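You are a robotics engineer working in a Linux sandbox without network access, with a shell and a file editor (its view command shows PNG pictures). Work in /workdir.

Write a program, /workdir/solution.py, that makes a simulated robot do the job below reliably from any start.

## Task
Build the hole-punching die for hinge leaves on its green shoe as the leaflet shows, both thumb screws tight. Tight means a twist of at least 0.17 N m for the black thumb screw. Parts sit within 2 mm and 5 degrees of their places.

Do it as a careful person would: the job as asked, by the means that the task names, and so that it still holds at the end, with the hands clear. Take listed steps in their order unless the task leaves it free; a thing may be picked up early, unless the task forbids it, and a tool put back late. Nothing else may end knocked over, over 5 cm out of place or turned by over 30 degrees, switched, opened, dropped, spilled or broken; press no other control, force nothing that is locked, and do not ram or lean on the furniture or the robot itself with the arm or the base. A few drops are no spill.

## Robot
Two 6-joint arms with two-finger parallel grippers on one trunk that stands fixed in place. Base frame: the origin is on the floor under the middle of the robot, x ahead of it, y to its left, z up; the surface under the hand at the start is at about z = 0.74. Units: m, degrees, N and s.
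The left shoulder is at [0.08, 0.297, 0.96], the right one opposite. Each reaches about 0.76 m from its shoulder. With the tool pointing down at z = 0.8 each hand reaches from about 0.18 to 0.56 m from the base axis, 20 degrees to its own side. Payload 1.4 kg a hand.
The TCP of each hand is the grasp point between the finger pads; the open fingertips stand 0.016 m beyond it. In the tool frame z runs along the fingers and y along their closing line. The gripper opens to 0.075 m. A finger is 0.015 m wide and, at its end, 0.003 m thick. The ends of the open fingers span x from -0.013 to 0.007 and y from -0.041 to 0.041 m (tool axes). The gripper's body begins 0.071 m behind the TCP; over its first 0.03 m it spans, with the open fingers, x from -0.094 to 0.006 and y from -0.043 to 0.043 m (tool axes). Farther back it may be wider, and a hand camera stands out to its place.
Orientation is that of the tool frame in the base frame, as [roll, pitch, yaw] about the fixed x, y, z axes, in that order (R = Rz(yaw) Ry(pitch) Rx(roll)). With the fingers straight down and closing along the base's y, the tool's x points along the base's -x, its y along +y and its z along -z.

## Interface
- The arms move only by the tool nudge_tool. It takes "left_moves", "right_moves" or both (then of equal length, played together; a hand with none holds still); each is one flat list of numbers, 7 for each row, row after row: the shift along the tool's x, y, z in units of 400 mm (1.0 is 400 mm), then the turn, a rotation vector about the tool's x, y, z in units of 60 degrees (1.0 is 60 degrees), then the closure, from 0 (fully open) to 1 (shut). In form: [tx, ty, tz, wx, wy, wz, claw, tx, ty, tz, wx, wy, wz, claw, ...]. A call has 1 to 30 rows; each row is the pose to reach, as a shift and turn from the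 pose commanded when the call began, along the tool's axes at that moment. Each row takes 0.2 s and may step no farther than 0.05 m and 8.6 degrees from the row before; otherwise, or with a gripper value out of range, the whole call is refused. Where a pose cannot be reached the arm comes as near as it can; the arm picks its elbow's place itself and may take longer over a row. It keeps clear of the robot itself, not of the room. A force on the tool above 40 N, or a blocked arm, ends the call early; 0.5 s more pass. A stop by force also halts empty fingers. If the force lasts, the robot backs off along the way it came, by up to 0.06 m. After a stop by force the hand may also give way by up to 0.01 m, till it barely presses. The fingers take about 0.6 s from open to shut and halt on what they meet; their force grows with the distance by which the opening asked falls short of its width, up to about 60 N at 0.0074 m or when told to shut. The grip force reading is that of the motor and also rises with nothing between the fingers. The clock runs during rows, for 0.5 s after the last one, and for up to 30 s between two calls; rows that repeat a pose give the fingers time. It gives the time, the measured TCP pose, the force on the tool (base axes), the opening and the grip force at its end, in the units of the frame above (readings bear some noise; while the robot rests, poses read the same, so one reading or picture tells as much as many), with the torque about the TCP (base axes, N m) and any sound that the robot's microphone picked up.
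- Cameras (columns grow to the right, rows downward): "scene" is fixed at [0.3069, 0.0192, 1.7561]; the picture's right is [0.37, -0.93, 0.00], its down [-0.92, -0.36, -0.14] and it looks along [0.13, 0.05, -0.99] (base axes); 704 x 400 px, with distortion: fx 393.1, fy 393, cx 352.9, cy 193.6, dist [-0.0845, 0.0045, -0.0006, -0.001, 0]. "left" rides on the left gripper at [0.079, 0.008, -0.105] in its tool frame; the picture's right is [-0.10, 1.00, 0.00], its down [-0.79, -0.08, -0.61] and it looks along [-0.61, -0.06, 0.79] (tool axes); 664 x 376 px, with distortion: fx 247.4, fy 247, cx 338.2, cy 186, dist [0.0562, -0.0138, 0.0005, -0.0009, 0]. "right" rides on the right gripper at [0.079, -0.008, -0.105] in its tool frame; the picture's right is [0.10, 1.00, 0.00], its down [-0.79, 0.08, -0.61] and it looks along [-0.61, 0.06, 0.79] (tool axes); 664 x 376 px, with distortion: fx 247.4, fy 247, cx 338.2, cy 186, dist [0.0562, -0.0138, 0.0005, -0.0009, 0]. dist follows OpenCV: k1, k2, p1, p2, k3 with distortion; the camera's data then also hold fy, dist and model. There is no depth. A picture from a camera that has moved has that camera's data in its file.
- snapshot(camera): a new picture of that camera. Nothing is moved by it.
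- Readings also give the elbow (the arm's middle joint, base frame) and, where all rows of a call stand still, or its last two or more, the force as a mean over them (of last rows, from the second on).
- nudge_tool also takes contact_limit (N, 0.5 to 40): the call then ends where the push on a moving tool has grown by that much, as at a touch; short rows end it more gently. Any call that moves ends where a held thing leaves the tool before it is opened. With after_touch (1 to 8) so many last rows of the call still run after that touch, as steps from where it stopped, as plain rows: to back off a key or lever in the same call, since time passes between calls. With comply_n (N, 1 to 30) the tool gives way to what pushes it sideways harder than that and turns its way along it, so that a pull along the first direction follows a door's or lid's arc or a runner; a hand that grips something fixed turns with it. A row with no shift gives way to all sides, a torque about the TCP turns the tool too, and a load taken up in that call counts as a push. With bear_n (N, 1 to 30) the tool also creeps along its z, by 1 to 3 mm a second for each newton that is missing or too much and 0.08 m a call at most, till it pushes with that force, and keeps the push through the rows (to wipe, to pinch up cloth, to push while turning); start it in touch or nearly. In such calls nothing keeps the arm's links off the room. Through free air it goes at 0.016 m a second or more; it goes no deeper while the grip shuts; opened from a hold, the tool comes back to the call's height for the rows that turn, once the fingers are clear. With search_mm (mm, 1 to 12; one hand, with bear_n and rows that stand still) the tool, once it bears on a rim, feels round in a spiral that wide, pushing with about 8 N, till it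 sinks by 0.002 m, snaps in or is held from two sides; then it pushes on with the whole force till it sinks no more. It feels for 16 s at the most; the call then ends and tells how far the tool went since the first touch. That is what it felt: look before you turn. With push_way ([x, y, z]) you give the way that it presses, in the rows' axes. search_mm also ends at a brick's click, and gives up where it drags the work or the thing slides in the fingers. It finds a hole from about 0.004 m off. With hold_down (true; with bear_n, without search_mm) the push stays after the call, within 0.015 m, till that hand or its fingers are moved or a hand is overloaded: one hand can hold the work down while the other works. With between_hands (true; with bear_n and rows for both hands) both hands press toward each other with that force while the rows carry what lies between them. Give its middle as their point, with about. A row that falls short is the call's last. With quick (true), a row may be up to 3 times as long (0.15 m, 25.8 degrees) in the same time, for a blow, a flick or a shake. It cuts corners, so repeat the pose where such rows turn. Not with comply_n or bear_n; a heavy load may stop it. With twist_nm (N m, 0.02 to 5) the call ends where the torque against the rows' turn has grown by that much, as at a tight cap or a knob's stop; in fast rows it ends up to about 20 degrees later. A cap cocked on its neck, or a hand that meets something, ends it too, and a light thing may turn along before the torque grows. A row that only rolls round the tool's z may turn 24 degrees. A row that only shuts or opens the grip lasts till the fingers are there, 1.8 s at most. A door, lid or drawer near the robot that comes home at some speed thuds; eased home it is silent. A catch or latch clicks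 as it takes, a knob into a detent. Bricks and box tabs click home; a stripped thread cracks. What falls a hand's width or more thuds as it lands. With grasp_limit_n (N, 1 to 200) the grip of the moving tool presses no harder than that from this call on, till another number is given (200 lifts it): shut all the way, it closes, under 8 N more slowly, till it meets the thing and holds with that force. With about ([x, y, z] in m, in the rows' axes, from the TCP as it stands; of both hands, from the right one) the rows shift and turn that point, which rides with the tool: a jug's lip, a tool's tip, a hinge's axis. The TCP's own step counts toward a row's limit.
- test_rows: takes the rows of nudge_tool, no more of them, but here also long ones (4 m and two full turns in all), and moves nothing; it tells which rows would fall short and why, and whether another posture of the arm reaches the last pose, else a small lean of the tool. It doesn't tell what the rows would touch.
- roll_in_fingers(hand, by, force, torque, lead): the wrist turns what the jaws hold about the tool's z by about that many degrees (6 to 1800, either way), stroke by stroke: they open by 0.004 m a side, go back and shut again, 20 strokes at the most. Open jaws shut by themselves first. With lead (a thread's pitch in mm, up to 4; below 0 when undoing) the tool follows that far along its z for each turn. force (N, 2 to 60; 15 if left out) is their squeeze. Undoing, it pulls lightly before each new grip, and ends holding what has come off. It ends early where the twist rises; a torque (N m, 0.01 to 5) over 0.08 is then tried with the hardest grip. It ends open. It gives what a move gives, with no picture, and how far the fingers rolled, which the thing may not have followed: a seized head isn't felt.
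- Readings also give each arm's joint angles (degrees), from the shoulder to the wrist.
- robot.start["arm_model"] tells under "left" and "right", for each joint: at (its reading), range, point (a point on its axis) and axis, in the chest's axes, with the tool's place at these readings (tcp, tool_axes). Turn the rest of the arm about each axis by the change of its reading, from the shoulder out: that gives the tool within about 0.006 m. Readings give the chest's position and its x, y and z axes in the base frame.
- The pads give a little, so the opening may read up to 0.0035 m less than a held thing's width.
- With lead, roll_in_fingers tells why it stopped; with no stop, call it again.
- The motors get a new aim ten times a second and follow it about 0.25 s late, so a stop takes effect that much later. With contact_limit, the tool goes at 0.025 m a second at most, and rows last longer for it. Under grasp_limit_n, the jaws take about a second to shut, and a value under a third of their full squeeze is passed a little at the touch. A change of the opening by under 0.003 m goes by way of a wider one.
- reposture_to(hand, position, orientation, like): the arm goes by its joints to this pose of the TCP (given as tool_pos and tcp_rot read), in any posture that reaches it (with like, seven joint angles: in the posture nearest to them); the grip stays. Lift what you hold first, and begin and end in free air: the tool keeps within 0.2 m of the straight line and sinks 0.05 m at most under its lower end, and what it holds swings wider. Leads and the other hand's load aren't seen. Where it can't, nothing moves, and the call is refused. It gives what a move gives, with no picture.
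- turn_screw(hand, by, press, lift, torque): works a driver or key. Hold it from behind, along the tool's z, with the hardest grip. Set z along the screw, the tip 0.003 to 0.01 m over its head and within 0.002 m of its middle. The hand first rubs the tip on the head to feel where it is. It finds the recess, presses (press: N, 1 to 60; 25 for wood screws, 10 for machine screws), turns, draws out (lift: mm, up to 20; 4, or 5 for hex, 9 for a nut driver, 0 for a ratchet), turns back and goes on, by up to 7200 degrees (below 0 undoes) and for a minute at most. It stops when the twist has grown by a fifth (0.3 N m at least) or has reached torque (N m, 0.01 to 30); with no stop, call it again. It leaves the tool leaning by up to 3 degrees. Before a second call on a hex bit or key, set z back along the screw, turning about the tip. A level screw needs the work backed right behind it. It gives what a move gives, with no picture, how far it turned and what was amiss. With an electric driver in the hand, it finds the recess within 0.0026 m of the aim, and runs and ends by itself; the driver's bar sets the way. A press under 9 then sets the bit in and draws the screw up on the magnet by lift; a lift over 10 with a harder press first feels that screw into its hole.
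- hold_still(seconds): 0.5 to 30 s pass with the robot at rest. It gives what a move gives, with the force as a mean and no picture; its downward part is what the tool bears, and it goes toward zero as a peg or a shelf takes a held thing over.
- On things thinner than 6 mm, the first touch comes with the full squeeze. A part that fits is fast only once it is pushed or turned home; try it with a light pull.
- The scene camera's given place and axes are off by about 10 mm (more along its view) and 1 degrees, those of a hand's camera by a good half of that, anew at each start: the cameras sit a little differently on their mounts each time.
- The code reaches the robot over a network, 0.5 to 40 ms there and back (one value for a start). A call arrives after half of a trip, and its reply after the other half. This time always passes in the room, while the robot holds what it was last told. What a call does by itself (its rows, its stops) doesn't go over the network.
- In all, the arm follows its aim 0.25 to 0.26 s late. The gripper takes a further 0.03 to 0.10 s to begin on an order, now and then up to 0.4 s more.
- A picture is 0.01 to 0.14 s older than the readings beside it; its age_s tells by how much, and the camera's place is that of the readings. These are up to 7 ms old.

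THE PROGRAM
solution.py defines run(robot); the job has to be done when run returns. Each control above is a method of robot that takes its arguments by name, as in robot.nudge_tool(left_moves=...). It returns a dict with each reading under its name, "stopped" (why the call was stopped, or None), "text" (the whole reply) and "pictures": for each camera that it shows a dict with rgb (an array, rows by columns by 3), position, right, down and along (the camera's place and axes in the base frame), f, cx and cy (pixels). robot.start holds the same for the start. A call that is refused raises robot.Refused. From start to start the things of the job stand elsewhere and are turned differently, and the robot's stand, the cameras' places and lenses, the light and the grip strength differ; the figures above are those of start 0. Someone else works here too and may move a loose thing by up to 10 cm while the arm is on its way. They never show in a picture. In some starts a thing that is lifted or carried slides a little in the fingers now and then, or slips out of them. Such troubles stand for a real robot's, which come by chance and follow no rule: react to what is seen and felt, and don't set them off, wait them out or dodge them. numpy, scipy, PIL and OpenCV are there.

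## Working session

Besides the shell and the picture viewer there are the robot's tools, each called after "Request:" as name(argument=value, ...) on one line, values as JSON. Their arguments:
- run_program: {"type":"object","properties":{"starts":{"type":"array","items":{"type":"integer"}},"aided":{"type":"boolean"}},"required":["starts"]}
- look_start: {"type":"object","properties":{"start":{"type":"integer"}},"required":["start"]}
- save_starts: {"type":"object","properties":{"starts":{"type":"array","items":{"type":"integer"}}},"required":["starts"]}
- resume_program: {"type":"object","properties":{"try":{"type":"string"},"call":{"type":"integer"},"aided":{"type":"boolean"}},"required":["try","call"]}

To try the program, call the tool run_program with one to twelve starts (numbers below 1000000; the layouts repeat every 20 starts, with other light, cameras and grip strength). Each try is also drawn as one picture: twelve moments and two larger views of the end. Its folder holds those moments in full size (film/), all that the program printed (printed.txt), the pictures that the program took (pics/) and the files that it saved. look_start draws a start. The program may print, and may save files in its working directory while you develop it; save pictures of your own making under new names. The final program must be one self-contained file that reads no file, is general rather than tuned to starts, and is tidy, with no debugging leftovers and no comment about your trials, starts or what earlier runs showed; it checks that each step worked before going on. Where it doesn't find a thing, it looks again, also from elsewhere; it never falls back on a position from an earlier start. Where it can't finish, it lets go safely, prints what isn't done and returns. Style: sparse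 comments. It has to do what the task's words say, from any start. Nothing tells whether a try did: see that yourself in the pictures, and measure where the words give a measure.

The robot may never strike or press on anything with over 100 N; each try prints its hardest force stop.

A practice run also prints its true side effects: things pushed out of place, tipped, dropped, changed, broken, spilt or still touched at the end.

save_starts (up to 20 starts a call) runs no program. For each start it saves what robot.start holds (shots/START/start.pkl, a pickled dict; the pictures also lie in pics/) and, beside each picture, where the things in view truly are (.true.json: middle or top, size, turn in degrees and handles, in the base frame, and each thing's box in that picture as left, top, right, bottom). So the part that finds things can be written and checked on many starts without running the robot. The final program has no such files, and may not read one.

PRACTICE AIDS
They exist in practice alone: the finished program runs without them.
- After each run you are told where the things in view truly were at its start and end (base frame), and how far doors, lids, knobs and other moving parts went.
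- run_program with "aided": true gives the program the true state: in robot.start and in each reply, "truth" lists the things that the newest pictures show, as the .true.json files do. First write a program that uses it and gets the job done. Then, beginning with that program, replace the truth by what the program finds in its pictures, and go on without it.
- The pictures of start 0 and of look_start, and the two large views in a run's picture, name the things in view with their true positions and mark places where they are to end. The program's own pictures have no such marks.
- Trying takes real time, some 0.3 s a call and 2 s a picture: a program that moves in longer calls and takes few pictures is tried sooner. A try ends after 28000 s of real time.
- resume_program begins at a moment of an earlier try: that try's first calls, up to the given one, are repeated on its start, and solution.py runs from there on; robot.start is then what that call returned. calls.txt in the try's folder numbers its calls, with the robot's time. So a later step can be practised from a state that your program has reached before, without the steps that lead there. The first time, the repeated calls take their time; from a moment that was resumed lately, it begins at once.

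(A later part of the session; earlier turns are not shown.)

```bash
cd /workdir; cat src/c_arm.py
```

```text
# ---------------------------------------------------------------- arms

OFFSET, SAG, PLAY, GAIN, DRIFT, BASE, MOUNT = (slice(6 * i, 6 * i + 6) for i in range(7))
DRIFT_SIGMA = np.array([.05, .05, .07, .1, .1, .1])
STIFFNESS = np.array([80, 80, 80, 10, 10, 10.]) * DEG
HAND_SOLIDS = [Solid(corners((-94, 8), (-48, 48), (-69, -150))), Solid(corners((66, 100), (-26, 26), (-95, -126))),
               Solid(corners((8, 70), (-16, 16), (-103, -121)))]
FULL_OPENING = .075
GRIP = 45
# A joint trails its command by friction, friction under load, an offset and sag under load.
LEAD = np.array([[.42, 0, 0, 0], [.9, .06, -.1, 0], [.7, .04, -.2, 0], [.8, 0, -.1, 0], [.7, 0, 0, 0], [.62, 0, 0, 0]])
LEAD_SIGMA = np.array([[.1, 0, .05, 0], [.3, .04, .2, .04], [.2, .05, .2, .05], [.2, .1, .2, .2], [.15, .1, .1, .2], [.15, .1, .1, .2]])
LEAD_SCATTER = np.array([.06, .25, .2, .15, .15, .15])


class Trouble(Exception):
    pass


class State:
    """What the motors of one arm read."""

    def __init__(self, q, lag, opening, force):
        self.q, self.lag, self.opening, self.force = q, lag, opening, force


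class Arm:
    def __init__(self, robot, world, name):
        self.robot, self.world, self.name = robot, world, name
        self.side = 1 if name == 'left' else -1
        self.errors = np.zeros(42)
        self.errors[SAG] = [.05, .03, .03, .4, .4, .3]
        self.errors[PLAY] = [.14, .04, .02, .04, .1, .08]
        sigma = np.r_[[1, 1, 1.3, 1.8, 1.5, 1.5], [.02, .06, .15, .3, .3, .2], [.03, .03, .03, .04, .04, .04],
                      [.006] * 6, DRIFT_SIGMA, [.003] * 3, [.003] * 3, [.004] * 3, [.007] * 3]
        self.slot = world.add_states(np.diag(sigma ** 2))
        world.arms.append(self)
        along = unit(np.array([-.6094, -.0597 * self.side, .7906]))
        down = unit(cross(along, np.array([-.0975 * self.side, .9952, 0])))
        self.mount = np.array([.079, .0076 * self.side, -.1045]), np.c_[cross(down, along), down, along]
        self.lead = LEAD.copy()
        self.lead_covariance = [np.diag(sigma ** 2) for sigma in LEAD_SIGMA]
        self.adrift = True
        self.held = None
        self.claw = 0.
        self.state = None
        self.read(robot.start)
        self.command = self.state.q.copy()

    # What is known about the pose

    def read(self, reply, force=np.zeros(3)):
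        q = np.delete(reply[self.name + '_joint angles'], 2)
        p, R, points, axes = forward(self.side, q)
        read_R = Rotation.from_euler('xyz', reply[self.name + '_tcp_rot'], degrees=True).as_matrix()
        weight = 1 / np.array([1e-4] * 3 + [1e-3] * 3)
        J = jacobian(p, points, axes) * weight[:, None]
        miss = np.r_[reply[self.name + '_tool_pos'] - p, rotvec(read_R @ R.T)] * weight
        q = q + np.linalg.solve(J.T @ J + np.eye(6) / .04 ** 2, J.T @ miss)
        lag = np.zeros(6) if self.state is None else self.lag_at(q)
        if self.state is not None:
            self.wander(q - self.state.q)
        self.state = State(q, lag, reply[self.name + '_grip_width'], force + self.weight())
        self.felt = np.array(reply.get(self.name + '_mean force', reply[self.name + '_wrist_force']))

    def weight(self):
        return -9.8 * UP * (self.held.shape.mass if self.held else 0)

    def lag_at(self, q, state=None):
        """Where each joint stands in its backlash, from -1 to 1, once it has gone to q."""
        state = state or self.state
        return np.clip(state.lag + (q - state.q) / np.maximum(self.errors[PLAY], .03), -1, 1)

    def wander(self, step):
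        """Lets the part of the joint errors that follows no rule change with the way gone."""
        if abs(step).max() < .01:
            return
        kept = np.exp(-norm(step) / 25 - .02)
        k = slice(self.slot.start + DRIFT.start, self.slot.start + DRIFT.stop)
        P = self.world.P
        P[k] *= kept
        P[:, k] *= kept
        P[k, k] += np.diag(DRIFT_SIGMA ** 2 * (1 - kept ** 2))
        self.errors[DRIFT] *= kept

    def correct(self, change):
        self.errors += change[self.slot]

    def error_terms(self, state):
        p, R, points, axes = forward(self.side, state.q)
        torque = gravity_torque(R, points, axes) + (cross(p - points, state.force) * axes).sum(1)
        return np.array([np.ones(6), torque, -state.lag, state.q - [0, 60, 80, 20, 90, 0], np.ones(6)])

    def joint_errors(self, terms):
        return (self.errors[:DRIFT.stop].reshape(5, 6) * terms).sum(0)

    def base(self):
        R = rot(self.errors[BASE][3:])
        return self.errors[BASE][:3] + self.shoulder - R @ self.shoulder, R

    @property
    def shoulder(self):
        return np.array([.06, .3 * self.side, .96])

    def tool(self, state=None):
        """True pose of the tool, and its twist for a change of the filter's state."""
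        state = state or self.state
        if not hasattr(state, 'terms'):
            state.terms = self.error_terms(state)
        p, R, points, axes = forward(self.side, state.q + self.joint_errors(state.terms))
        A = np.zeros((6, len(self.world.P)))
        own = A[:, self.slot]
        own[:, :DRIFT.stop] = np.tile(jacobian(p, points, axes), 5) * state.terms.ravel()
        own[:, BASE] = lever(p - self.shoulder)
        shift, turn = self.base()
        return turn @ p + shift, turn @ R, A

    def camera_in_tool(self):
        return self.mount[0] + self.errors[MOUNT][:3], rot(self.errors[MOUNT][3:]) @ self.mount[1]

    def camera(self, state=None):
        p, R, A = self.tool(state)
        cp, cR = self.camera_in_tool()
        A = lever(R @ cp) @ A
        A[:, self.slot][:, MOUNT] = twice(R)
        return p + R @ cp, R @ cR, A

    def solids(self, state=None, whole=True):
        state = state or self.state
        p, R, _ = self.tool(state)
        fingers = [(solid, p + R[:, 1] * sign * state.opening / 2, R) for sign in (1, -1) for solid in FINGER_SOLIDS[sign]]
        return fingers + [(solid, p, R) for solid in HAND_SOLIDS if whole]

    def joints_for(self, p, R, before=None):
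        """The readings at which the tool truly has this pose."""
        shift, turn = self.base()
        true = inverse(self.side, turn.T @ (p - shift), turn.T @ R)
        if np.isnan(true).any():
            raise Trouble('a pose is out of reach')
        before = before or self.state
        terms = self.error_terms(State(true - self.errors[OFFSET], before.lag, 0, self.weight()))
        free = true - self.joint_errors(terms)
        lag = np.where(abs(free - before.q) > .03, np.sign(free - before.q), before.lag)
        return State(free + self.errors[PLAY] * (lag - before.lag), lag, before.opening, self.weight())

    def look(self):
        return View(self.robot.snapshot(camera=self.name)['pictures'][self.name], self)

    def calibrate_mount(self, views):
        """Finds how the camera sits on the hand from the fingers' outline in the mean of some pictures."""
        view = views[-1]
        mean = View({'rgb': np.mean([v.rgb for v in views], 0).astype(np.uint8), 'f': view.focal[0], 'fy': view.focal[1],
                     'cx': view.centre[0], 'cy': view.centre[1], 'dist': view.dist}, self)
        mean.state = view.state
        lines = []
        for sign in (1, -1):
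            V = (FINGER_OUTLINE + [0, view.state.opening / MM / 2, 0]) * [1, sign, 1]
            lines += [segment(V[i], V[i + 1], 2.5) for i in (0, 1, 2, 4, 5, 6)]
        lines = np.vstack(lines) * MM
        for _ in range(3):
            mean.locate()
            outline = Outline(mean, None, self.tool(view.state), lines, np.zeros(len(lines), bool))
            outline.prepare()
            change, learnt = self.world.align([outline])
            self.world.correct(change)
        self.world.P -= (learnt + learnt.T) / 2

    # Motion

    def send(self, commands, force=np.zeros(3), claws=None, **options):
        """Plays joint commands as rows, cut into steps that the tool accepts."""
        rows, before = [], self.command
        last = forward(self.side, before)[:2]
        for q, claw in zip(commands, claws or [self.claw] * len(commands)):
            p, R = forward(self.side, q)[:2]
            count = int(max(norm(p - last[0]) / .045, norm(rotvec(last[1].T @ R)) / DEG / 7.8)) + 1
            rows += [(before + (q - before) * (k + 1) / count, claw) for k in range(count)]
            before, last, self.claw = q, (p, R), claw
        for i in range(0, len(rows), 30):
            p0, R0 = forward(self.side, self.command)[:2]
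            moves = []
            for q, claw in rows[i:i + 30]:
                p, R = forward(self.side, q)[:2]
                moves += [*(R0.T @ (p - p0) / .4), *(rotvec(R0.T @ R) / DEG / 60), claw]
            reply = self.robot.nudge_tool(**{self.name + '_moves': [float(x) for x in moves]}, **options)
            self.command = q
            self.read(reply, force)
            if reply['stopped'] or 'out of reach' in reply['text']:
                self.command, self.adrift = self.rest(self.state.q), True
                raise Trouble(reply['stopped'] or 'the arm fell short')
        return reply

    def reposture(self, q):
        """Goes to joint readings by an absolute order, after which the commanded pose is known again."""
        p, R = forward(self.side, q)[:2]
        orientation = Rotation.from_matrix(R).as_euler('xyz', degrees=True)
        self.read(self.robot.reposture_to(hand=self.name, position=p.tolist(), orientation=orientation.tolist(),
                                          like=np.insert(q, 2, 0).tolist()))
        self.command, self.adrift = q, False

    def allows(self, path):
        """Whether the robot's own body leaves room for these joint readings."""
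        p0, R0 = forward(self.side, self.command)[:2]
        poses = [forward(self.side, q)[:2] for q in path]
        moves = [float(x) for p, R in poses for x in (*(R0.T @ (p - p0) / .4), *(rotvec(R0.T @ R) / DEG / 60), self.claw)]
        try:
            text = self.robot.test_rows(**{self.name + '_moves': moves})['text']
        except self.robot.Refused:
            return True
        return "robot's body" not in text

    def give(self, q, force):
        """By how much the joints yield to a force on the tool."""
        p, _, points, axes = forward(self.side, q)
        return (cross(p - points, force) * axes).sum(1) / STIFFNESS

    def lead_terms(self, q, way):
        _, R, points, axes = forward(self.side, q)
        torque = gravity_torque(R, points, axes)
        return np.c_[way, way * abs(torque), np.ones(6), torque]

    def rest(self, q, way=np.zeros(6)):
        """The command under which the joints come to q, going this way against their friction."""
        return q + (self.lead_terms(q, way) * self.lead).sum(1) - self.give(q, self.weight())

    def learn_lead(self, command, way, distance):
        q = self.state.q
        terms, miss = self.lead_terms(q, way), command - self.rest(q, way)
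        dev('lead', self.name, q, way, distance, command + self.give(q, self.weight()) - q, terms, miss)  # DEV
        for j in np.flatnonzero((distance > 1) & (abs(miss) < 1.5)):
            spread = self.lead_covariance[j] @ terms[j]
            gain = spread / (terms[j] @ spread + LEAD_SCATTER[j] ** 2)
            self.lead[j] += gain * miss[j]
            self.lead_covariance[j] -= np.outer(gain, spread)

    def leading(self, path, push=0.):
        """Commands that take the joints through a path of readings while the tool pushes down."""
        commands, way, distance, before = [], np.zeros(6), np.zeros(6), self.state.q
        for q in path:
            moving = abs(q - before) > .03
            distance = np.where(moving, abs(q - before) + distance * (np.sign(q - before) == way), distance)
            way, before = np.where(moving, np.sign(q - before), way), np.where(moving, q, before)
            commands.append(self.rest(q, way) - self.give(q, push * UP))
        return commands, way, distance

    def follow(self, path, hold=3, trim=0.):
        """Goes through joint readings and eases the motors there. Returns by how much the joints fell short."""
        commands, way, distance = self.leading(path)
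        commands = [c + trim for c in commands]
        self.send(commands + commands[-1:] * hold + [self.rest(path[-1])])
        if hold >= 2:
            self.learn_lead(commands[-1], way, distance)
        return path[-1] - self.state.q

    def line(self, *legs, state=None):
        """Joint readings along straight legs, each given by the true pose at its end and the length of its steps."""
        state = state or self.state
        p0, R0, _ = self.tool(state)
        path = []
        for p, R, step in legs:
            w = rotvec(R0.T @ R)
            count = int(max(norm(p - p0) / step, norm(w) / DEG / 6)) + 1
            for t in (np.arange(count) + 1) / count:
                state = self.joints_for(p0 + (p - p0) * t, R0 @ rot(w * t), state)
                path.append(state.q)
            p0, R0 = p, R
        return path

    def bear(self, path, push=0.):
        """Goes through joint readings toward something, and stays against it."""
        commands = self.leading(path, push)[0]
        self.send(commands + commands[-1:] * 2, push * UP)

    def press(self, more):
        """Pushes down harder by so many N."""
        change = -self.give(self.state.q, more * UP)
        self.send([self.command + change * t for t in (.35, .7, 1, 1, 1)], self.state.force - self.weight() + more * UP)

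    def ease(self):
        self.send([(self.command + self.rest(self.state.q)) / 2] + [self.rest(self.state.q)] * 2)

    def set_opening(self, opening):
        self.claw = float(np.clip(1 - opening / FULL_OPENING, 0, 1))

    def grip(self, opening, force=GRIP):
        self.set_opening(opening)
        self.send([self.command] * 2, grasp_limit_n=force)
```

```bash
cd /workdir; cat src/d_find.py
```

```text
# ---------------------------------------------------------------- finding things

# The two colour differences of each kind, and how far they stray.
COLOURS = {'shoe': (-33, 6, 12), 'rack': (9, 22, 9), 'tray': (9, 22, 9), 'leaflet': (-4, 0, 12), 'bush': (13, 50, 20),
           'spring': (62, 32, 25), 'top plate': (-30, -52, 20), 'die plate': (-7, -8, 8), 'punch plate': (-4, 0, 9),
           'screw': (-6, -7, 9), 'punch': (-4, 0, 15), 'dowel': (0, 6, 20), 'pillar': (0, 6, 20)}
FIXTURES = {'shoe': SHOE_TOP, 'rack': SHOE_TOP, 'tray': .758, 'leaflet': TABLE}
SPOTS = {'shoe': corners((-25, 25), (-60, 60), (0,)), 'rack': corners((-40, 25), (-60, 50), (0,)),
         'tray': corners((-100, 0, 100), (-85, 85), (-12,)), 'leaflet': corners((5,), (-30, 0, 30), (9.4,))}
RACK_DEPTH = .014


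def colour_match(kind, pixels):
    red, yellow, spread = COLOURS[kind]
    bright = pixels[..., 0] > 490 if kind == 'leaflet' else 1
    return bright * np.exp(-((pixels[..., 1] - red) ** 2 + (pixels[..., 2] - yellow) ** 2) / (2 * spread ** 2))


def colour_spots(kind):
    shape = SHAPES[kind]
    if kind in SPOTS:
        return SPOTS[kind] * MM
    if shape.round:
        return np.outer([.3, .55, .8], UP) * shape.height
    return corners((-.3, .3), (-.35, 0, .35), (1,)) * [shape.width, shape.length, shape.height]


class Search:
    """Looks for things in several views at once, leaving out what the known things explain."""

    def __init__(self, world, views, middle=(.5, 0), half=(.32, .6)):
        self.world, self.views = world, views
        self.middle, self.half = np.array(middle[:2]), np.array(half)
        self.refresh()

    def refresh(self):
        self.fields, self.masks = {}, {}
        placed = self.world.lying()
        self.relief = Relief([b for b in placed if not b.shape.round])
        for view in self.views:
            mask = view.inside(np.indices(view.size[::-1])[::-1].transpose(1, 2, 0)).astype(np.uint8)
            known = [(s, *b.pose()[:2]) for b in placed if b.kind not in FIXTURES for s in b.shape.solids]
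            for solid, p, R in view.fingers + known:
                C = (solid.points @ R.T + p - view.p) @ view.R
                if C[:, 2].min() > .01:
                    hull = cv2.convexHull(view.pixel(C).round().astype(np.int32))
                    cv2.fillConvexPoly(mask, hull, 0)
                    cv2.polylines(mask, [hull], True, 0, 3)
            for body in placed:
                if body.kind in FIXTURES:
                    lines = body.shape.lines
                    ends = (lines[:, None, :3] + lines[:, None, 3:] * [[-.5], [.5]]) @ body.R.T + body.p
                    ends = ends[((ends - view.p) @ view.R[:, 2] > .03).all(1)]
                    cv2.polylines(mask, list(view.project(ends).round().astype(np.int32)), False, 0, 2)
            self.masks[view] = mask.astype(np.float32)

    def field(self, view, blur):
        if (view, blur) not in self.fields:
            mask = self.masks[view][..., None]
            edges = cv2.GaussianBlur(view.edge_field(.6) * mask, (0, 0), blur) * np.hypot(blur, 1)
            self.fields[view, blur] = np.dstack([edges, mask])
        return self.fields[view, blur]

    def worth(self, view, P, size):
        """How much a view tells about things of this size at P."""
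        C = (P - view.p) @ view.R
        distance = norm(C, axis=-1)
        near = (abs(view.pixel(C) - view.centre) < view.size / 2 + (250 * size / distance)[..., None]).all(-1)
        return np.minimum((.25 + size) / distance, 1.3) ** 2 * (near & (C[..., 2] > .03) & (distance < .56 + size))

    def colour(self, kind, P, R):
        spots = P[:, None] + colour_spots(kind) @ R.transpose(0, 2, 1)
        total, weight = np.zeros(len(P)), np.full(len(P), .1)
        for view in self.views:
            w = self.worth(view, P, SHAPES[kind].reach)
            k = np.flatnonzero(w)
            uv = view.project(spots[k])
            seen = sample(self.masks[view], uv)[..., 0] * w[k, None]
            total[k] += (seen * colour_match(kind, sample(view.image, uv))).mean(1)
            weight[k] += seen.mean(1)
        return total / weight

    def edges(self, kind, P, R, blur):
        """How well the views bear out the outline at each of these poses."""
        shape = SHAPES[kind]
        total, weight = np.zeros(len(P)), np.full(len(P), min(.7, .15 * len(self.views)))
        floor = np.minimum(self.relief.height(P), P[:, 2] + RACK_DEPTH + 3 * MM) if shape.round else None
        for view in self.views:
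            w = self.worth(view, P, shape.reach)
            k = np.flatnonzero(w)
            if not len(k):
                continue
            lines, shown, spin = shape.sketch(apply(R[k].transpose(0, 2, 1), view.p - P[k]))
            to_camera = (view.R.T @ R[k] @ yawed(spin / DEG)).transpose(0, 2, 1).astype(np.float32)
            C = lines[..., :3] @ to_camera + ((P[k] - view.p) @ view.R).astype(np.float32)[:, None]
            step = lines[..., 3:] @ to_camera
            if shape.round:
                shown = lines[..., 2] * R[k, 2, 2, None] > (floor[k] - P[k, 2] - 2 * MM)[:, None] - 9 * (R[k, 2, 2, None] < .95)
            tx, ty = (step[..., i] - C[..., i] / C[..., 2] * step[..., 2] for i in (0, 1))
            length = np.hypot(tx, ty) + 1e-9
            field = sample(self.field(view, blur), view.pixel(C))
            seen = field[..., 2] * shown * (C[..., 2] > .02) * length
            scale = w[k] / ((length * shown).sum(1) + 1e-9)
            total[k] += scale * (seen * (field[..., 0] * (ty * ty - tx * tx) - field[..., 1] * 2 * tx * ty) / length ** 2).sum(1)
            weight[k] += scale * seen.sum(1)
        return total / weight

    def score(self, kind, P, R, blur):
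        return self.edges(kind, P, R, blur) * (.4 + .6 * np.minimum(1.5 * self.colour(kind, P, R), 1))

    def grid(self, step):
        x, y = (np.arange(m - h, m + h, step) for m, h in zip(self.middle, self.half))
        P = np.stack(np.broadcast_arrays(x[:, None], y, 0), -1).reshape(-1, 3)
        P[:, 2] = self.relief.height(P)
        return P

    def cluttered(self, step, count, heights):
        """The places on the table and the flat things over which most unexplained edges show."""
        P = self.grid(step)
        for leaflet in self.world.all('leaflet'):
            P = P[leaflet.shape.solids[0].distance((P - leaflet.p) @ leaflet.R) > 4 * MM]
        total, weight = np.zeros(len(P)), np.full(len(P), .2)
        for view in self.views:
            mask = self.masks[view]
            clutter = cv2.GaussianBlur(norm(view.edge_field(.6), axis=2) * mask, (0, 0), 4)
            w = self.worth(view, P, .02)
            k = np.flatnonzero(w)
            found = sample(np.dstack([np.sqrt(clutter), mask]), view.project(P[k, None] + np.outer(heights, UP)))
            total[k] += w[k] * found.prod(2).mean(1)
            weight[k] += w[k] * found[..., 1].mean(1)
        return P[np.argsort(-total / weight)[:count]]

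    def climb(self, kind, P, R, shift, turn, blurs):
        """Improves poses by trial, shifting them and turning them about their middles."""
        random, centre, count = self.world.random, SHAPES[kind].centre, 40
        for i, blur in enumerate(blurs):
            noise = random.normal(size=(len(P), count, 6)) * .7 ** i * (random.random((len(P), count, 6)) < .6)
            noise[:, 0] = 0
            turns = Rotation.from_rotvec((noise[..., 3:] * turn * DEG).reshape(-1, 3)).as_matrix()
            Rs = R.repeat(count, 0) @ turns
            Ps = ((P + R @ centre)[:, None] + noise[..., :3] * shift * MM).reshape(-1, 3) - Rs @ centre
            scores = self.edges(kind, Ps, Rs, blur).reshape(-1, count)
            best = scores.argmax(1) + count * np.arange(len(P))
            P, R = Ps[best], Rs[best]
        return P, R

    def best(self, kind, P, R, shift, turn, blurs, count):
        """The few best poses, after improving those that stand out among the given ones."""
        colour = self.colour(kind, P, R)
        P, R = P[colour > .2], R[colour > .2]
        if not len(P):
            return []
        scores = np.concatenate([self.score(kind, P[i:i + 4000], R[i:i + 4000], blurs[0]) for i in range(0, len(P), 4000)])
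        middles, chosen = P + R @ SHAPES[kind].centre, []
        while len(chosen) < count and scores.max() > .03:
            chosen.append(scores.argmax())
            scores[norm(middles - middles[chosen[-1]], axis=1) < .014] = 0
        if not chosen:
            return []
        P, R = self.climb(kind, P[chosen], R[chosen], shift, turn, blurs)
        return sorted(zip(self.score(kind, P, R, 1), [kind] * len(P), P, R), key=lambda found: -found[0])

    def fixture(self, kind, yaws):
        P = self.grid(10 * MM) * [1, 1, 0] + FIXTURES[kind] * UP
        P = P[self.colour(kind, P, np.tile(yawed(np.mean(yaws)), (len(P), 1, 1))) > .3]
        P, R = P.repeat(len(yaws), 0), np.tile(yawed(yaws), (len(P), 1, 1))
        return self.best(kind, P, R, [5, 8, 0], [0, 0, 2], (4, 4, 4, 2, 2, 2, 1, 1), 8)

    def resting(self, kind, places, turns):
        """Poses with each of the turns and the middle over each of the places."""
        shape = SHAPES[kind]
        offset = -(turns @ shape.centre) * [1, 1, 0] - np.outer(shape.lowest(turns), UP)
        return (places[:, None] + offset).reshape(-1, 3), np.tile(turns, (len(places), 1, 1))

    def plate(self, kind, everywhere):
        places = self.grid(8 * MM)
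        places[:, 2] = self.relief.height(places, .04)
        places = places[places[:, 2] < .8]
        if not everywhere:
            places = places[abs(places[:, 2] - FIXTURES['tray']) < 2 * MM]
        places = places[self.colour(kind, *self.resting(kind, places, EYE[None])) > .1]
        turns = yawed(np.arange(0, 180, 7.5) if everywhere else np.arange(-15, 16, 5))
        free = everywhere * np.array([4, 7])
        return self.best(kind, *self.resting(kind, places, turns), [4, 4, 4 * everywhere], [*free, 3],
                         (4, 4, 4, 2, 2, 2, 2, 1, 1, 1), 8)

    def standing(self, kind, places):
        return self.best(kind, *self.resting(kind, places, EYE[None]), [1.5, 1.5, .5], [3, 3, 0], (2, 2, 1, 1, 1), 12)

    def in_rack(self, kind):
        P = np.array([rack.point(x * MM, y * MM, -RACK_DEPTH) for rack in self.world.all('rack')
                      for x, y, r in RACK_HOLES if abs(r * MM - MM - SHAPES[kind].shaft) < .1 * MM]).reshape(-1, 3)
        return self.best(kind, P, np.tile(EYE, (len(P), 1, 1)), [.7, .7, 0], [2, 2, 0], (2, 1, 1), 9)

    def fallen(self, kind, places):
        shape = SHAPES[kind]
        turns = yawed(np.arange(0, 180 if shape.even else 360, 15)) @ turned(1, shape.lying)
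        turns = turns if shape.even else np.vstack([turns, turned(1, [180])])
        return self.best(kind, *self.resting(kind, places, turns), [2.5, 2.5, 2], [7, 7, 0], (3, 3, 2, 2, 2, 1, 1, 1), 12)

    def adopt(self, found, wanted, least):
        """Takes the best finds into the world while their kind is wanted and nothing else explains them."""
        for score, kind, p, R in sorted(found, key=lambda f: -f[0]):
            if score > least and kind in wanted and self.is_free(kind, p, R):
                score = self.score(kind, p[None], R[None], 1)[0]
                if score > least:
                    self.world.add(kind, p, R, 2, 2 if SHAPES[kind].round else 1).score = score
                    wanted.remove(kind)
                    self.refresh()

    def is_free(self, kind, p, R):
        middle = p + R @ SHAPES[kind].centre
        return all(solid.distance((middle - b.pose()[0]) @ b.pose()[1]) > 4 * MM
                   for b in self.world.bodies if b.kind not in FIXTURES for solid in b.shape.solids)

    def parts(self, wanted):
        """Finds what it can of the wanted kinds, and strikes those from the list."""
        for everywhere in (False, True):
            for kind in [k for k in wanted if not SHAPES[k].round and (everywhere or k != 'top plate')]:
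                self.adopt(self.plate(kind, everywhere), wanted, .4)
        self.adopt([f for k in {'pillar', 'dowel'} & set(wanted) for f in self.in_rack(k)], wanted, .12)
        for least in (.42, .25):
            places = self.cluttered(3 * MM, 9000, (.008, .018, .036))
            self.adopt([f for k in sorted(set(wanted)) if SHAPES[k].round for f in self.standing(k, places)], wanted, least)
            if wanted and (least < .4 or len(wanted) > 9):
                continue
            places = self.cluttered(5 * MM, 800, (.006,))
            self.adopt([f for k in sorted(set(wanted)) if SHAPES[k].round for f in self.fallen(k, places)], wanted, least + .05)
```

```bash
cd /workdir; cat src/e_plan.py
```

```text
# ---------------------------------------------------------------- planning

def finger_points():
    """Points on the back of one finger, in its own frame."""
    points = []
    for z in (16, 12, 7, 1, -6, -14, -23, -33, -45, -58, -71):
        back, thick = np.interp(z, (-71, -10.5, 16), (-84, -30, -7)), np.interp(z, (-71, -10.5, 16), (33, 7.8, 2.8))
        points += [(x, thick, z) for x in np.linspace(back, 6, int((6 - back) / 9) + 2)] + [(back, 0, z), (6, 0, z)]
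    return np.array(points) * MM


FINGER_POINTS = finger_points()
HAND_POINTS = MM * np.vstack([corners(np.linspace(-94, 8, 8), np.linspace(-45, 45, 7), (-70,)),
                              corners((-94, 8), np.linspace(-48, 48, 7), (-88, -106, -125, -150)),
                              corners((-60, -26), (-48, 48), (-100, -150)), corners((20, 35, 50), (-14, 14), (-103,)),
                              corners((66, 83, 100), (-24, -8, 8, 24), (-95, -126)),
                              corners((-85, -44, 0, 35), (-35, 0, 35), (-175, -215))])
ARM_SPHERES = np.array([(0, 0, 0), (-10, 0, -45), (0, 0, -90), (-70, 0, -90), (85, 0, -115), (0, 0, -166), (-44, 0, -166)]) * MM
ARM_RADII = np.array([20, 40, 50, 50, 30, 45, 40, 40, 40, 40, 40]) * MM
ARM_GAP = .04
NO_WAY = 1e3


def both_fingers(opening):
    points = FINGER_POINTS + [0, opening / 2, 0]
    return np.vstack([points, points * [1, -1, 1]])


def placed(points, p, R):
    return points.astype(np.float32) @ R.swapaxes(-1, -2).astype(np.float32) + p[..., None, :].astype(np.float32)


def depth_in(relief, X, margin):
    """How far each set of points must rise to clear the things by this margin."""
    return (relief.height(X, margin) - X[..., 2]).max(-1)


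def spheres(side, q, p, R):
    """Centres of spheres that cover hand, wrist and forearm."""
    hand = placed(ARM_SPHERES, p, R)
    out = yawed(-side * q[..., 0])[..., 0]
    upper, last = (np.sin(a * DEG)[..., None] * out + np.cos(a * DEG)[..., None] * UP for a in (q[..., 1], q[..., 1:4].sum(-1)))
    elbow, wrist = np.array([.06, .3 * side, .96]) + .02 * out + .264 * upper, hand[..., -1, :] - .074 * last
    return np.concatenate([hand] + [(wrist + (elbow - wrist) * t)[..., None, :] for t in (0, .25, .5, .75)], -2)


def spheres_along(arm, path):
    poses = [forward(arm.side, q)[:2] for q in path]
    return spheres(arm.side, np.array(path), np.array([p for p, _ in poses]), np.array([R for _, R in poses]))


def gap_between(many, others):
    """For each pose of one arm, the least gap to any of the poses of the other."""
    radii = np.tile(ARM_RADII, len(others))
    return (norm(many[:, :, None] - others.reshape(-1, 3), axis=-1) - ARM_RADII[:, None] - radii).min((1, 2))


def trunk_room(centres):
    """Roughly how far wrist and camera stay from the trunk."""
    wrist, camera = centres[..., 6, :], centres[..., 4, :]
    return np.minimum(np.hypot(wrist[..., 0] - .12, np.maximum(wrist[..., 2] - .97, 0) * .6) - .125,
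                      np.hypot(camera[..., 0] - .09, np.maximum(.88 - camera[..., 2], 0)) - .06)


def posture_cost(arm, p, R, lift):
    """How awkward tool poses are for an arm, which must also rise by lift."""
    q = inverse(arm.side, p, R)
    room = np.minimum(joint_room(q), joint_room(inverse(arm.side, p + lift * UP, R)))
    q = np.nan_to_num(q)
    trunk = trunk_room(spheres(arm.side, q, p, R))
    tilt = lean(-R[..., 2])
    cost = (tilt / 35) ** 2 * (1 + (R[..., 2, 0] > 0)) + (q[..., 5] / 90) ** 2 + (np.maximum(16 - room, 0) / 6) ** 2
    cost += (np.maximum(58 - q[..., 2], 0) / 14) ** 2
    cost += np.maximum(.015 - trunk, 0) * 100 + np.maximum(-arm.side * p[..., 1], 0) * 5
    return np.where((room > 4) & (trunk > -.03), cost, NO_WAY)


class Grasps:
    """Ways to hold a part: tool poses in its frame, each of which may be spun about its z."""

    def __init__(self, p, R, cost, spins):
        self.p, self.R, self.cost, self.spins = p, R, cost, yawed(spins)

    @classmethod
    def of_kind(cls, kind):
        shape = SHAPES[kind]
        if shape.round:
            widest = shape.pieces[(shape.pieces[:, ::2] == shape.radius).all(1)][0]
            bearing_line = np.outer(np.arange(widest[1], widest[3], .5 * MM), UP)
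            options = [(tool_axes(0, tilt), UP * (shape.height - depth * MM), tip, 0) for tilt in np.arange(-135, 136, 7.5)
                       for depth in (-6, -4, -2, 0, 2, 5, 8, 12) for tip in ((-1, 0, 8), (-4.5, 0, 13.5), (3.5, 0, 13.5))]
        else:
            bearing_line = corners((0,), np.arange(-80, 80, 2) * MM, np.arange(1, shape.height / MM, 2) * MM)
            options = [(turned(1, roll) @ tool_axes(90, tilt), np.array([0, along, rise + abs(roll) * .4]) * MM,
                        (-.5 + 6.5 * np.sign(tilt), 0, 16), (along / 14) ** 2 + abs(roll) / 2)
                       for tilt in np.arange(-30, 46, 7.5) for along in range(-60, 61, 15) for rise in (2, 4) for roll in (-20, -10, 0, 10, 20)]
        R = np.array([o[0] for o in options])
        p = np.array([point - turn @ tip * MM for turn, point, tip, _ in options])
        x, _, z = np.moveaxis((bearing_line - p[:, None]) @ R / MM, -1, 0)
        inset = np.minimum(np.minimum(6 - x, 16 - z), (x + 7 + .87 * (16 - z)) * .75)
        contact = (np.clip(inset / 2 + .5, 0, 1) * (z > -12)).sum(1) * (.5 if shape.round else .25)
        cost = np.array([o[3] for o in options]) + (12 / np.maximum(contact, 1)) ** 2
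        good = contact > 4.2
        return cls(p[good], R[good], cost[good], np.arange(0, 360, 10 if shape.round else 180))

    @classmethod
    def in_hand(cls, body):
        return cls((-body.p @ body.R)[None], body.R.T[None], np.zeros(1), np.arange(0, 360, 5 if body.shape.round else 180))

    def only(self, chosen):
        return Grasps(self.p[chosen], self.R[chosen], self.cost[chosen], bearing(self.spins[..., 0]))

    def at(self, p, R):
        """Tool poses for every grasp and spin."""
        turn = (R @ self.spins)[None]
        return p + apply(turn, self.p[:, None]), turn @ self.R[:, None]


def width_of(shape):
    return 2 * shape.radius if shape.round else shape.width


class Station:
    """A pose at which a part is taken or left, with the cost of each way of holding it there."""

    def __init__(self, world, body, p, R, lift, taking):
        self.world, self.body, self.p, self.R, self.lift, self.taking = world, body, p, R, lift, taking
        others = world.lying(but=body)
        middle = p + R @ body.shape.centre
        self.near = Relief(others, middle, (.13, .17), MM)
        self.far = Relief(others, middle, (.3, .3), 3 * MM)
        for solid in body.shape.solids:
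            self.far.add(solid, p, R)
        self.gaps = (7 * MM, 3 * MM) if taking else (4 * MM, 2 * MM)

    def crowding(self, p, R):
        """The cost of nearness to other things, and the gap that the fingers should leave beside the part."""
        X = placed(HAND_POINTS, p, R)
        room = -depth_in(self.far, X, 6 * MM)
        cost = np.where(room > 2 * MM, np.maximum(.015 - room, 0) * 150 + (depth_in(self.far, X, 15 * MM) > 0), NO_WAY)
        best, gaps = np.full(len(p), NO_WAY), np.full(len(p), self.gaps[0])
        for gap, extra in zip(self.gaps, (0, 1.5)):
            k = np.flatnonzero((cost < NO_WAY) & (best > extra))
            X = placed(both_fingers(width_of(self.body.shape) + 2 * gap), p[k], R[k])
            room = -depth_in(self.near, X, MM)
            own = np.where(room > .4 * MM, extra + np.maximum(2 * MM - room, 0) * 500, NO_WAY)
            own += sum(weight * (depth_in(self.near, X, margin * MM) > 0) for margin, weight in ((2, 2), (4, 1), (8, .4)))
            gaps[k[own < best[k]]] = gap
            best[k] = np.minimum(best[k], own)
        return cost + best, gaps

    def costs(self, grasps):
        """Cost by arm, grasp and spin."""
        p, R = grasps.at(self.p, self.R)
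        total = np.full((2, *p.shape[:2]), NO_WAY)
        level = abs(R[..., 2, 1]) < (.3 if self.body.shape.round else .6 if self.taking else .06)
        usable = level & (R[..., 2, 2] < -.35) & (self.near.height(p) < p[..., 2] + 12 * MM)
        p, R = p[usable], R[usable]
        posture = np.array([posture_cost(arm, p, R, self.lift) for arm in self.world.arms])
        reached = posture.min(0) < NO_WAY
        posture[:, reached] += self.crowding(p[reached], R[reached])[0] + (R[reached, 2, 1] / .15) ** 2 * self.body.shape.round
        total[:, usable] = np.minimum(posture, NO_WAY)
        return total


def outer_points(arm):
    opening = max(arm.state.opening, (1 - arm.claw) * FULL_OPENING)
    points = [HAND_POINTS, both_fingers(opening)]
    if arm.held:
        shape = arm.held.shape
        points.append(np.vstack([shape.points, shape.lines[:, :3]]) @ arm.held.R.T + arm.held.p)
    return np.vstack(points)


def raised(arm, relief, p, R):
    """The lowest point above p, within reach, from which the hand and its load are free to move."""
    rise = depth_in(relief, placed(outer_points(arm), p, R), 15 * MM) + 12 * MM
    rises = np.linspace(np.clip(rise, 0, .2), 0, 12)
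    reached = joint_room(inverse(arm.side, p + np.outer(rises, UP), np.tile(R, (12, 1, 1)))) > 3
    return p + UP * rises[reached.argmax()] * reached.any()


def between(corners_of_path, step=5.):
    path = []
    for a, b in zip(corners_of_path, corners_of_path[1:]):
        count = int(abs(b - a).max() / step) + 1
        path += [a + (b - a) * (k + 1) / count for k in range(count)]
    return path


def crossing(arm, relief, start, goal):
    """Joint readings that lead over the things from one raised pose to another."""
    points, best = outer_points(arm), None
    lower = min(start[0][2], goal[0][2])
    for rise in (0, .025, .05, .08, .12, .17):
        for back in (0, .7) if rise else (0,):
            ends = []
            for p, R in (start, goal):
                up = max(lower + rise - p[2], 0)
                ends += [(p, R), (p + up * (UP - back * unit((p - arm.shoulder) * [1, 1, 0])), R)]
            if min(joint_room(inverse(arm.side, *pose)) for pose in ends[1::2]) < 3 and rise:
                continue
            turns = [arm.joints_for(*ends[k]).q for k in (0, 1, 3, 2)]
            samples = between(turns, 1.5)
            p, R = (np.array(x) for x in zip(*(arm.tool(State(q, arm.state.lag, 0, arm.weight()))[:2] for q in samples)))
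            depth = depth_in(relief, placed(points, p, R), 12 * MM) + 9 * MM
            trunk = trunk_room(spheres(arm.side, np.array(samples), p, R))
            cost = np.maximum(depth, 0).sum() * 10 + np.maximum(min(trunk[0], trunk[-1], 0) - trunk, 0).sum()
            if best is None or cost < best[0]:
                best = cost, between(turns[:2]) + between(turns[1:3], 6.5) + between(turns[2:]), depth.max()
            if cost == 0:
                return best[1]
    if best[2] > 8 * MM:
        raise Trouble('there is no free way')
    return best[1]


def in_sight(world, eye, targets, hands, ignore=()):
    """The share of the target points that nothing hides."""
    seen = np.ones(len(targets), bool)
    solids = [(solid, *b.pose()[:2]) for b in world.bodies if b not in ignore for solid in b.shape.solids]
    for solid, p, R in solids + hands:
        seen &= ~solid.hides((eye - p) @ R, (targets - p) @ R, -.3 * MM)
    return seen.mean()


def vantages(arm, relief, target, best_elevation):
    """Tool poses from which the arm's camera sees a point past its fingers, with their costs."""
    heading, elevation, distance, aside, above = (a.ravel() for a in np.meshgrid(
        np.arange(-120, 121, 15), (25, 35, 45, 55, 70), (.15, .19, .24, .3, .36), (-35, 0, 35), (14, 27)))
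    R = tool_axes(heading + aside, 52.4 + above - elevation)
    eyes = target - distance[:, None] * (yawed(heading) @ turned(1, elevation))[..., 0]
    p = eyes - R @ arm.mount[0]
    cost = posture_cost(arm, p, R, 0) * .3 + distance * 20 + ((elevation - best_elevation) / 25) ** 2 + abs(aside) / 100
    C = apply((R @ arm.mount[1]).swapaxes(1, 2), target - eyes)
    k = np.flatnonzero((cost < 100) & (abs(C[:, 1] / C[:, 2]) < .6))
    k = k[depth_in(relief, placed(outer_points(arm), p[k], R[k]), 24 * MM) < -.02]
    centres = spheres(arm.side, inverse(arm.side, p[k], R[k]), p[k], R[k])
    free = trunk_room(centres) > .01
    return p[k][free], R[k][free], eyes[k][free], cost[k][free], centres[free]
```

```bash
cd /workdir; cat src/f_job.py
```

```text
# ---------------------------------------------------------------- the job

# Kind, its places along the shoe (mm), the height of its foot at home (mm), and the kind that guides it there.
STEPS = [('dowel', (46, -46), -17.5, 'shoe'), ('die plate', (0,), 0, 'dowel'), ('bush', (0, 26, -26), 0, 'die plate'),
         ('pillar', (72, -72), -17.5, 'shoe'), ('spring', (72, -72), 0, 'pillar'), ('punch plate', (0,), 46, 'pillar'),
         ('punch', (0, 26, -26), 23, 'punch plate'), ('top plate', (0,), 56, 'pillar'), ('screw', (46, -46), 56, 'top plate')]
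# Poses of the left hand (point, heading, tilt); the right hand's are their mirror images.
PARK = ((.27, .40, .98), 10, 0)
SURVEY = [((.27, .37, .95), 5, -12), ((.46, .38, .93), 0, 0), ((.41, .20, .95), 40, 0), ((.45, .12, .93), -20, 0),
          ((.36, .22, .95), -60, 0), ((.30, .10, .95), -20, -12)]
SEEN = .25
HOP = 12


def mirrored(arm, pose):
    point, heading, tilt = pose
    return np.array(point) * [1, arm.side, 1], tool_axes(heading * arm.side, tilt)


class Place:
    """Where a part can rest: on a point of a base, to which it sinks from the top of its guides."""

    def __init__(self, base, point, turn=EYE, guides=(), final=False):
        self.base, self.point, self.turn, self.guides, self.final = base, np.array(point), turn, guides, final

    def home(self):
        return self.base.point(*self.point), self.base.R @ self.turn

    def tops(self):
        p = self.home()[0]
        return np.array([g.point(z=g.shape.height) if g.shape.round else g.point(*self.point[:2], g.shape.height)
                         for g in self.guides] or [p])

    def entry(self):
        tops = self.tops()
        if len(tops) == 2:
            return np.r_[tops[:, :2].mean(0), tops[:, 2].max()], yawed(wrap(bearing(tops[0] - tops[1]) - 90, 180))
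        return tops[0], self.home()[1]

    def station(self, body):
        p, R = self.home()
        return Station(body.world, body, p, R, self.entry()[0][2] - p[2] + .012, False)


class Hunt:
    """Guesses at how far a hole lies from where it is seen (shift and yaw). Each miss rules some of them out."""

    def __init__(self, random, span):
        self.span = span
        self.guesses = random.normal(size=(300, 3)) * [.7 * MM, .7 * MM, .4 * DEG * (span > 0)]
        self.weights = np.ones(300)
        self.aim = np.zeros(3)

    def distance(self, a, b):
        d = abs(a - b)
        return np.hypot(d[..., 0] + self.span * d[..., 2], d[..., 1])

    def chance(self, offset):
        return np.exp(-(self.distance(offset[..., None, :], self.guesses) / MM) ** 3)

    def missed(self, offset):
        self.weights *= 1 - .8 * self.chance(offset)
        self.aim = self.guesses[(self.chance(self.guesses) @ self.weights).argmax()]


def carrying(body, p, R, like):
    """The tool pose near the orientation like that brings the held body to a pose."""
    if body.shape.round:
        turn = rot(swing(like @ body.R[:, 2], R[:, 2])) @ like
    else:
        turn = R @ yawed(180 * ((like @ body.R)[:, 1] @ R[:, 1] < 0)) @ body.R.T
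    return p - turn @ body.p, turn


class Job:
    def __init__(self, robot):
        self.robot, self.world = robot, World()
        self.arms = [Arm(robot, self.world, name) for name in ('left', 'right')]
        self.grasps = {kind: Grasps.of_kind(kind) for kind, *_ in STEPS}
        self.shoe = None

    def other(self, arm):
        return self.arms[arm is self.arms[0]]

    # Going about

    def relief(self):
        return Relief(self.world.lying(), floor=TABLE + .04)

    def regain(self, arm):
        """Lifts an arm whose commanded pose is not known, and gives it a known one."""
        if arm.adrift:
            p, R, _ = arm.tool()
            top = raised(arm, self.relief(), p, R)
            if top[2] > p[2] + .005:
                arm.follow(arm.line((top, R, .015)), 0)
            arm.reposture(arm.rest(arm.state.q))

    def route(self, arm, p, R):
        relief, (p0, R0, _) = self.relief(), arm.tool()
        start, goal = (raised(arm, relief, p0, R0), R0), (raised(arm, relief, p, R), R)
        return arm.line((*start, .02)) + crossing(arm, relief, start, goal) + arm.line((p, R, .02), state=arm.joints_for(*goal))

    def gap(self, arm, path):
        other = self.other(arm)
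        return gap_between(spheres_along(arm, path), spheres_along(other, [other.state.q])).min()

    def travel(self, arm, p, R, onward=()):
        """Takes a hand over the things to a pose, with the other arm out of its way there and onward."""
        self.regain(arm)
        path = self.route(arm, p, R)
        if self.gap(arm, path + list(onward)) < ARM_GAP:
            self.park(self.other(arm))
        arm.follow(path, 2)

    def park(self, arm):
        self.regain(arm)
        arm.follow(self.route(arm, *mirrored(arm, PARK)), 0)

    def lower(self, arm, p, R):
        """Brings a hand straight down to a pose, anew while it ends too far off."""
        trim = np.zeros(6)
        for _ in range(3):
            trim = trim + .5 * arm.follow(arm.line((p + 9 * MM * UP, R, .015), (p, R, 3.1 * MM)), 2, trim)
            miss = arm.tool()[0] - p
            dev('print', '   lower', miss / MM)  # DEV
            if norm(miss[:2]) < 2 * MM and -2 * MM < miss[2] < 1.2 * MM:
                return

    # Seeing

    def look(self, arms, focus=None):
        """Takes in a picture from each of these hands. Returns the best share seen of the focus, which is fitted last."""
        views = [arm.look() for arm in arms]
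        for view in views:
            self.world.fit([view], [b for b in self.world.bodies if b is not focus])
        if focus:
            self.world.fit(views, [focus])
        dev('views', views, focus)  # DEV
        return max(view.shares.get(focus, 0) for view in views)

    def survey(self):
        views = []
        for arm in self.arms:
            arm.reposture(arm.joints_for(*mirrored(arm, PARK)).q)
        for arm in self.arms:
            own = []
            for pose in SURVEY:
                arm.follow(between([arm.state.q, arm.joints_for(*mirrored(arm, pose)).q], 6.5), 2)
                own.append(arm.look())
            arm.follow(between([arm.state.q, arm.joints_for(*mirrored(arm, PARK)).q], 6.5), 0)
            arm.calibrate_mount(own)
            views += own
        views.sort(key=lambda view: -colour_match('shoe', view.image[:int(view.gripper_row):4, ::4]).sum())
        self.shoe = self.add_fixture('shoe', views[:1], np.arange(-30, 31, 6), [25, 25, .01], [.01, .01, 3])
        self.refit(views)
        yaw = bearing(self.shoe.R[:, 0])
        for kind, yaws in (('rack', [yaw]), ('tray', [yaw]), ('leaflet', np.arange(-28, 29, 4))):
            self.add_fixture(kind, views, yaws, [2, 2, .3], .3)
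        self.refit(views)
        Search(self.world, views).parts([kind for kind, places, *_ in STEPS for _ in places])
        self.refit(views)
        for body in self.world.bodies:
            self.settle(body)
        dev('views', views, None)  # DEV

    def add_fixture(self, kind, views, yaws, shift, turn):
        found = Search(self.world, views).fixture(kind, yaws)
        if not found:
            raise Trouble(f'the {kind} is not to be seen')
        return self.world.add(kind, *found[0][2:], shift, turn)

    def refit(self, views):
        for view in views:
            view.arm.wander(np.full(6, 10.))
            self.world.fit([view], self.world.bodies)
        for arm in self.arms:
            arm.wander(np.full(6, 10.))

    def settle(self, body):
        """Takes in that a round part which is about upright stands in the rack or on what is under it."""
        if not body.shape.round or lean(body.R[:, 2]) > 12:
            return
        for rack in self.world.all('rack'):
            for x, y, _ in RACK_HOLES:
                hole = np.array([x * MM, y * MM, -RACK_DEPTH])
                if norm((rack.point(*hole) - body.p) * [1, 1, .5]) < 5 * MM:
                    body.loosen([.5, .5, 3], .5)
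                    return body.tie(rack, hole, [.8, .8, .2], 4)
        floor = Relief([b for b in self.world.lying() if not b.shape.round], body.p, (.02, .02), MM).height(body.p)
        if abs(body.p[2] - floor) < 6 * MM:
            body.loosen([.5, .5, 2], 2)
            body.rest_on(floor)

    def watch(self, worker, targets, path):
        """Brings the other hand to where its camera sees the work from the side. Tells whether there is such a place."""
        arm, target = self.other(worker), targets.mean(0)
        self.regain(arm)
        p, R, eyes, cost, centres = vantages(arm, self.relief(), target, 30)
        own, now = worker.camera()[0] - target, arm.camera()
        across = lambda eye: 3 * (unit(eye - target) @ unit(own)) ** 2
        hands = worker.solids(State(path[-1], worker.state.lag, worker.state.opening, np.zeros(3)))
        sight = lambda eye: in_sight(self.world, eye, targets, hands, [worker.held])
        C = (target - now[0]) @ now[1]
        if (norm(C) < .27 and abs(C[0]) < .8 * C[2] and -.6 < C[1] / C[2] < 0 and across(now[0]) < 1.3
                and self.gap(worker, path) > ARM_GAP and sight(now[0]) > .6):
            return True
        cost = cost + across(eyes) + NO_WAY * (gap_between(centres, spheres_along(worker, path)) < ARM_GAP + .01)
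        best = [k for k in np.argsort(cost)[:30] if cost[k] < NO_WAY]
        for k in sorted(best, key=lambda k: cost[k] + 6 * (1 - sight(eyes[k])))[:6]:
            try:
                route = self.route(arm, p[k], R[k])
            except Trouble:
                continue
            if self.gap(arm, route) > ARM_GAP and arm.allows(route[-1:]):
                arm.follow(route, 2)
                return True
        return False

    # Taking

    def take(self, body, arm, grasp):
        """Picks up a part with the tool at the given pose in the part's frame."""
        pose = lambda: (body.point(*grasp[0]), body.R @ grasp[1])
        p, R = pose()
        gap = Station(self.world, body, body.p, body.R, 0, True).crowding(p[None], R[None])[1][0]
        arm.set_opening(width_of(body.shape) + 2 * gap)
        self.travel(arm, raised(arm, self.relief(), p, R), R, [arm.joints_for(p, R).q])
        body.loosen([1.5, 1.5, .1], [.1, .1, 1])
        if self.look([arm], body) < SEEN:
            self.lose(body)
        self.lower(arm, *pose())
        self.look([arm], body)
        arm.grip(0)
        dev('print', '   grip', arm.state.opening / MM)  # DEV
        if not -4 * MM < arm.state.opening - width_of(body.shape) < 2 * MM:
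            arm.grip(width_of(body.shape) + 2 * gap)
            raise Trouble(f'the fingers missed the {body.kind}')
        body.pass_to(arm)
        arm.held = body
        body.centre_in_hand()

    def lose(self, body):
        self.world.bodies.remove(body)
        raise Trouble(f'the {body.kind} is not where it was')

    # Putting

    def sight_load(self, arm, eyes, shift, turn):
        arm.held.loosen([shift, .1, shift], [.2, turn, .2])
        return self.look(eyes, arm.held)

    def put(self, arm, place, like):
        body = arm.held
        top, turn = place.entry()
        hover = carrying(body, top + .015 * UP, turn, like)
        onward = [arm.joints_for(*pose).q for pose in (hover, carrying(body, *place.home(), like))]
        self.travel(arm, *hover, onward)
        ring = circle(0, 0, 0, .008, 6)[:, :3] + 2 * MM * UP
        eyes = [arm] + [self.other(arm)] * self.watch(arm, (place.tops()[:, None] + ring).reshape(-1, 3), onward[::-1])
        self.sight_load(arm, eyes, 2, 4)
        self.insert(arm, place, like, eyes)
        self.let_go(arm)
        body.loosen(1.5, 1.5)
        share = self.look(eyes, body)
        miss = body.p - place.home()[0]
        dev('print', '   left at', miss / MM, lean(body.R[:, 2]))  # DEV
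        if share < SEEN or norm(miss) > 3 * MM:
            raise Trouble(f'the {body.kind} is not home')
        if body.R[:, 1] @ place.home()[1][:, 1] < 0:
            body.R = body.R @ yawed(180)
        body.tie(place.base, place.point, .3, .7)
        body.seat = place

    def insert(self, arm, place, like, eyes):
        """Lowers the held part onto its guides again and again till it goes in, and pushes it home."""
        body, tops = arm.held, place.tops()
        hunt, trim = Hunt(self.world.random, norm(tops[0] - tops[-1]) / 2), np.zeros(3)
        for _ in range(24):
            (top, turn), aim = place.entry(), hunt.aim + trim
            pose = lambda p, up: carrying(body, p + aim * [1, 1, 0] + up * UP, rot(aim * UP) @ turn, like)
            depth = lambda: top[2] - body.point()[2]
            arm.bear(arm.line((*pose(top, 8 * MM), 6 * MM), (*pose(top, -2.5 * MM), 3.1 * MM)))
            landed = self.offset(body, place)
            dev('print', '   landed', landed / [MM, MM, DEG], depth() / MM, 'aim', hunt.aim / [MM, MM, DEG])  # DEV
            trim += .5 * (hunt.aim - landed)
            if depth() < 3.5 * MM and hunt.distance(landed, hunt.aim) > 1.8 * MM:
                continue
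            arm.press(4 if body.shape.round else 2.5)
            dev('print', '   pressed', self.offset(body, place) / [MM, MM, DEG], depth() / MM, arm.felt)  # DEV
            if depth() > 3.5 * MM:
                home = place.home()[0]
                arm.bear(arm.line((*pose(home, -3 * MM), 5 * MM)), 1.5)
                dev('print', '   sunk', (body.point() - home) / MM, arm.felt)  # DEV
                arm.press(7)
                dev('print', '   pushed', (body.point() - home) / MM, arm.felt)  # DEV
                if body.point()[2] < home[2] + 2 * MM:
                    arm.ease()
                    dev('print', '   eased', (body.point() - home) / MM, arm.felt)  # DEV
                    return
            arm.ease()
            self.sight_load(arm, eyes, .5, 1.5)
            dev('print', '   seen', self.offset(body, place) / [MM, MM, DEG], depth() / MM)  # DEV
            hunt.missed(self.offset(body, place))
        raise Trouble(f'the {body.kind} does not go in')

    def offset(self, body, place):
        (p, R, _), (top, turn) = body.pose(), place.entry()
        return np.r_[(p - top)[:2], wrap(bearing(R[:, 0]) - bearing(turn[:, 0]), 180) * DEG * (not body.shape.round)]

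    def let_go(self, arm):
        body, (p, R, _) = arm.held, arm.tool()
        gap = Station(self.world, body, *body.pose()[:2], 0, False).crowding(p[None], R[None])[1][0]
        body.pass_to(None)
        arm.held = None
        arm.grip(width_of(body.shape) + 2 * gap)
        arm.follow(arm.line((raised(arm, self.relief(), p, R), R, .012)), 2)

    # Planning

    def fetch(self, kind, seat):
        """Takes up the part of a kind that is easiest to bring to the seat."""
        grasps, options = self.grasps[kind], []
        for body in self.world.all(kind):
            if not body.seat:
                onward = seat.station(body).costs(grasps).min(2) + grasps.cost
                cost = Station(self.world, body, body.p, body.R, .03, True).costs(grasps) + onward[..., None]
                options.append((cost.min(), body, np.unravel_index(cost.argmin(), cost.shape)))
        if not options:
            raise Trouble(f'no {kind} is to be seen')
        cost, body, (a, i, j) = min(options, key=lambda option: option[0])
        if cost >= NO_WAY:
            raise Trouble(f'no way to take the {kind}')
        dev('print', 'TAKE', kind, body.p, 'arm', a, 'cost', cost)  # DEV
        self.take(body, self.arms[a], (grasps.spins[j] @ grasps.p[i], grasps.spins[j] @ grasps.R[i]))

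    def deliver(self, arm, seat):
        grasps = Grasps.in_hand(arm.held)
        cost = seat.station(arm.held).costs(grasps)[self.arms.index(arm), 0]
        dev('print', ' PUT cost', cost.min(), arm.held)  # DEV
        if cost.min() >= NO_WAY:
            raise Trouble(f'no way to seat the {arm.held.kind}')
        self.put(arm, seat, grasps.at(*seat.home())[1][0, cost.argmin()])

    def seat_for(self, kind, y, height, guide):
        guides = self.world.all(guide)
        if SHAPES[kind].round and SHAPES[guide].round:
            guides = [g for g in guides if g.seat.point[1] == y * MM]
        return Place(self.shoe, np.array([0, y, height]) * MM, guides=guides, final=True)

    def fill(self, kind, seat):
        for _ in range(3):
            try:
                if not any(arm.held for arm in self.arms):
                    self.fetch(kind, seat)
                self.deliver(next(arm for arm in self.arms if arm.held), seat)
                return
            except Trouble as trouble:
                dev('print', 'TROUBLE', trouble)  # DEV
                last = trouble
        raise last

    def build(self):
        if not self.shoe:
            self.survey()
            dev('checkpoint', self, 'survey')  # DEV
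        for kind, places, height, guide in STEPS:
            for y in places:
                if not any(b.seat and b.seat.point[1] == y * MM for b in self.world.all(kind)):
                    self.fill(kind, self.seat_for(kind, y, height, guide))
                    dev('checkpoint', self, f'{kind} {y}')  # DEV
```

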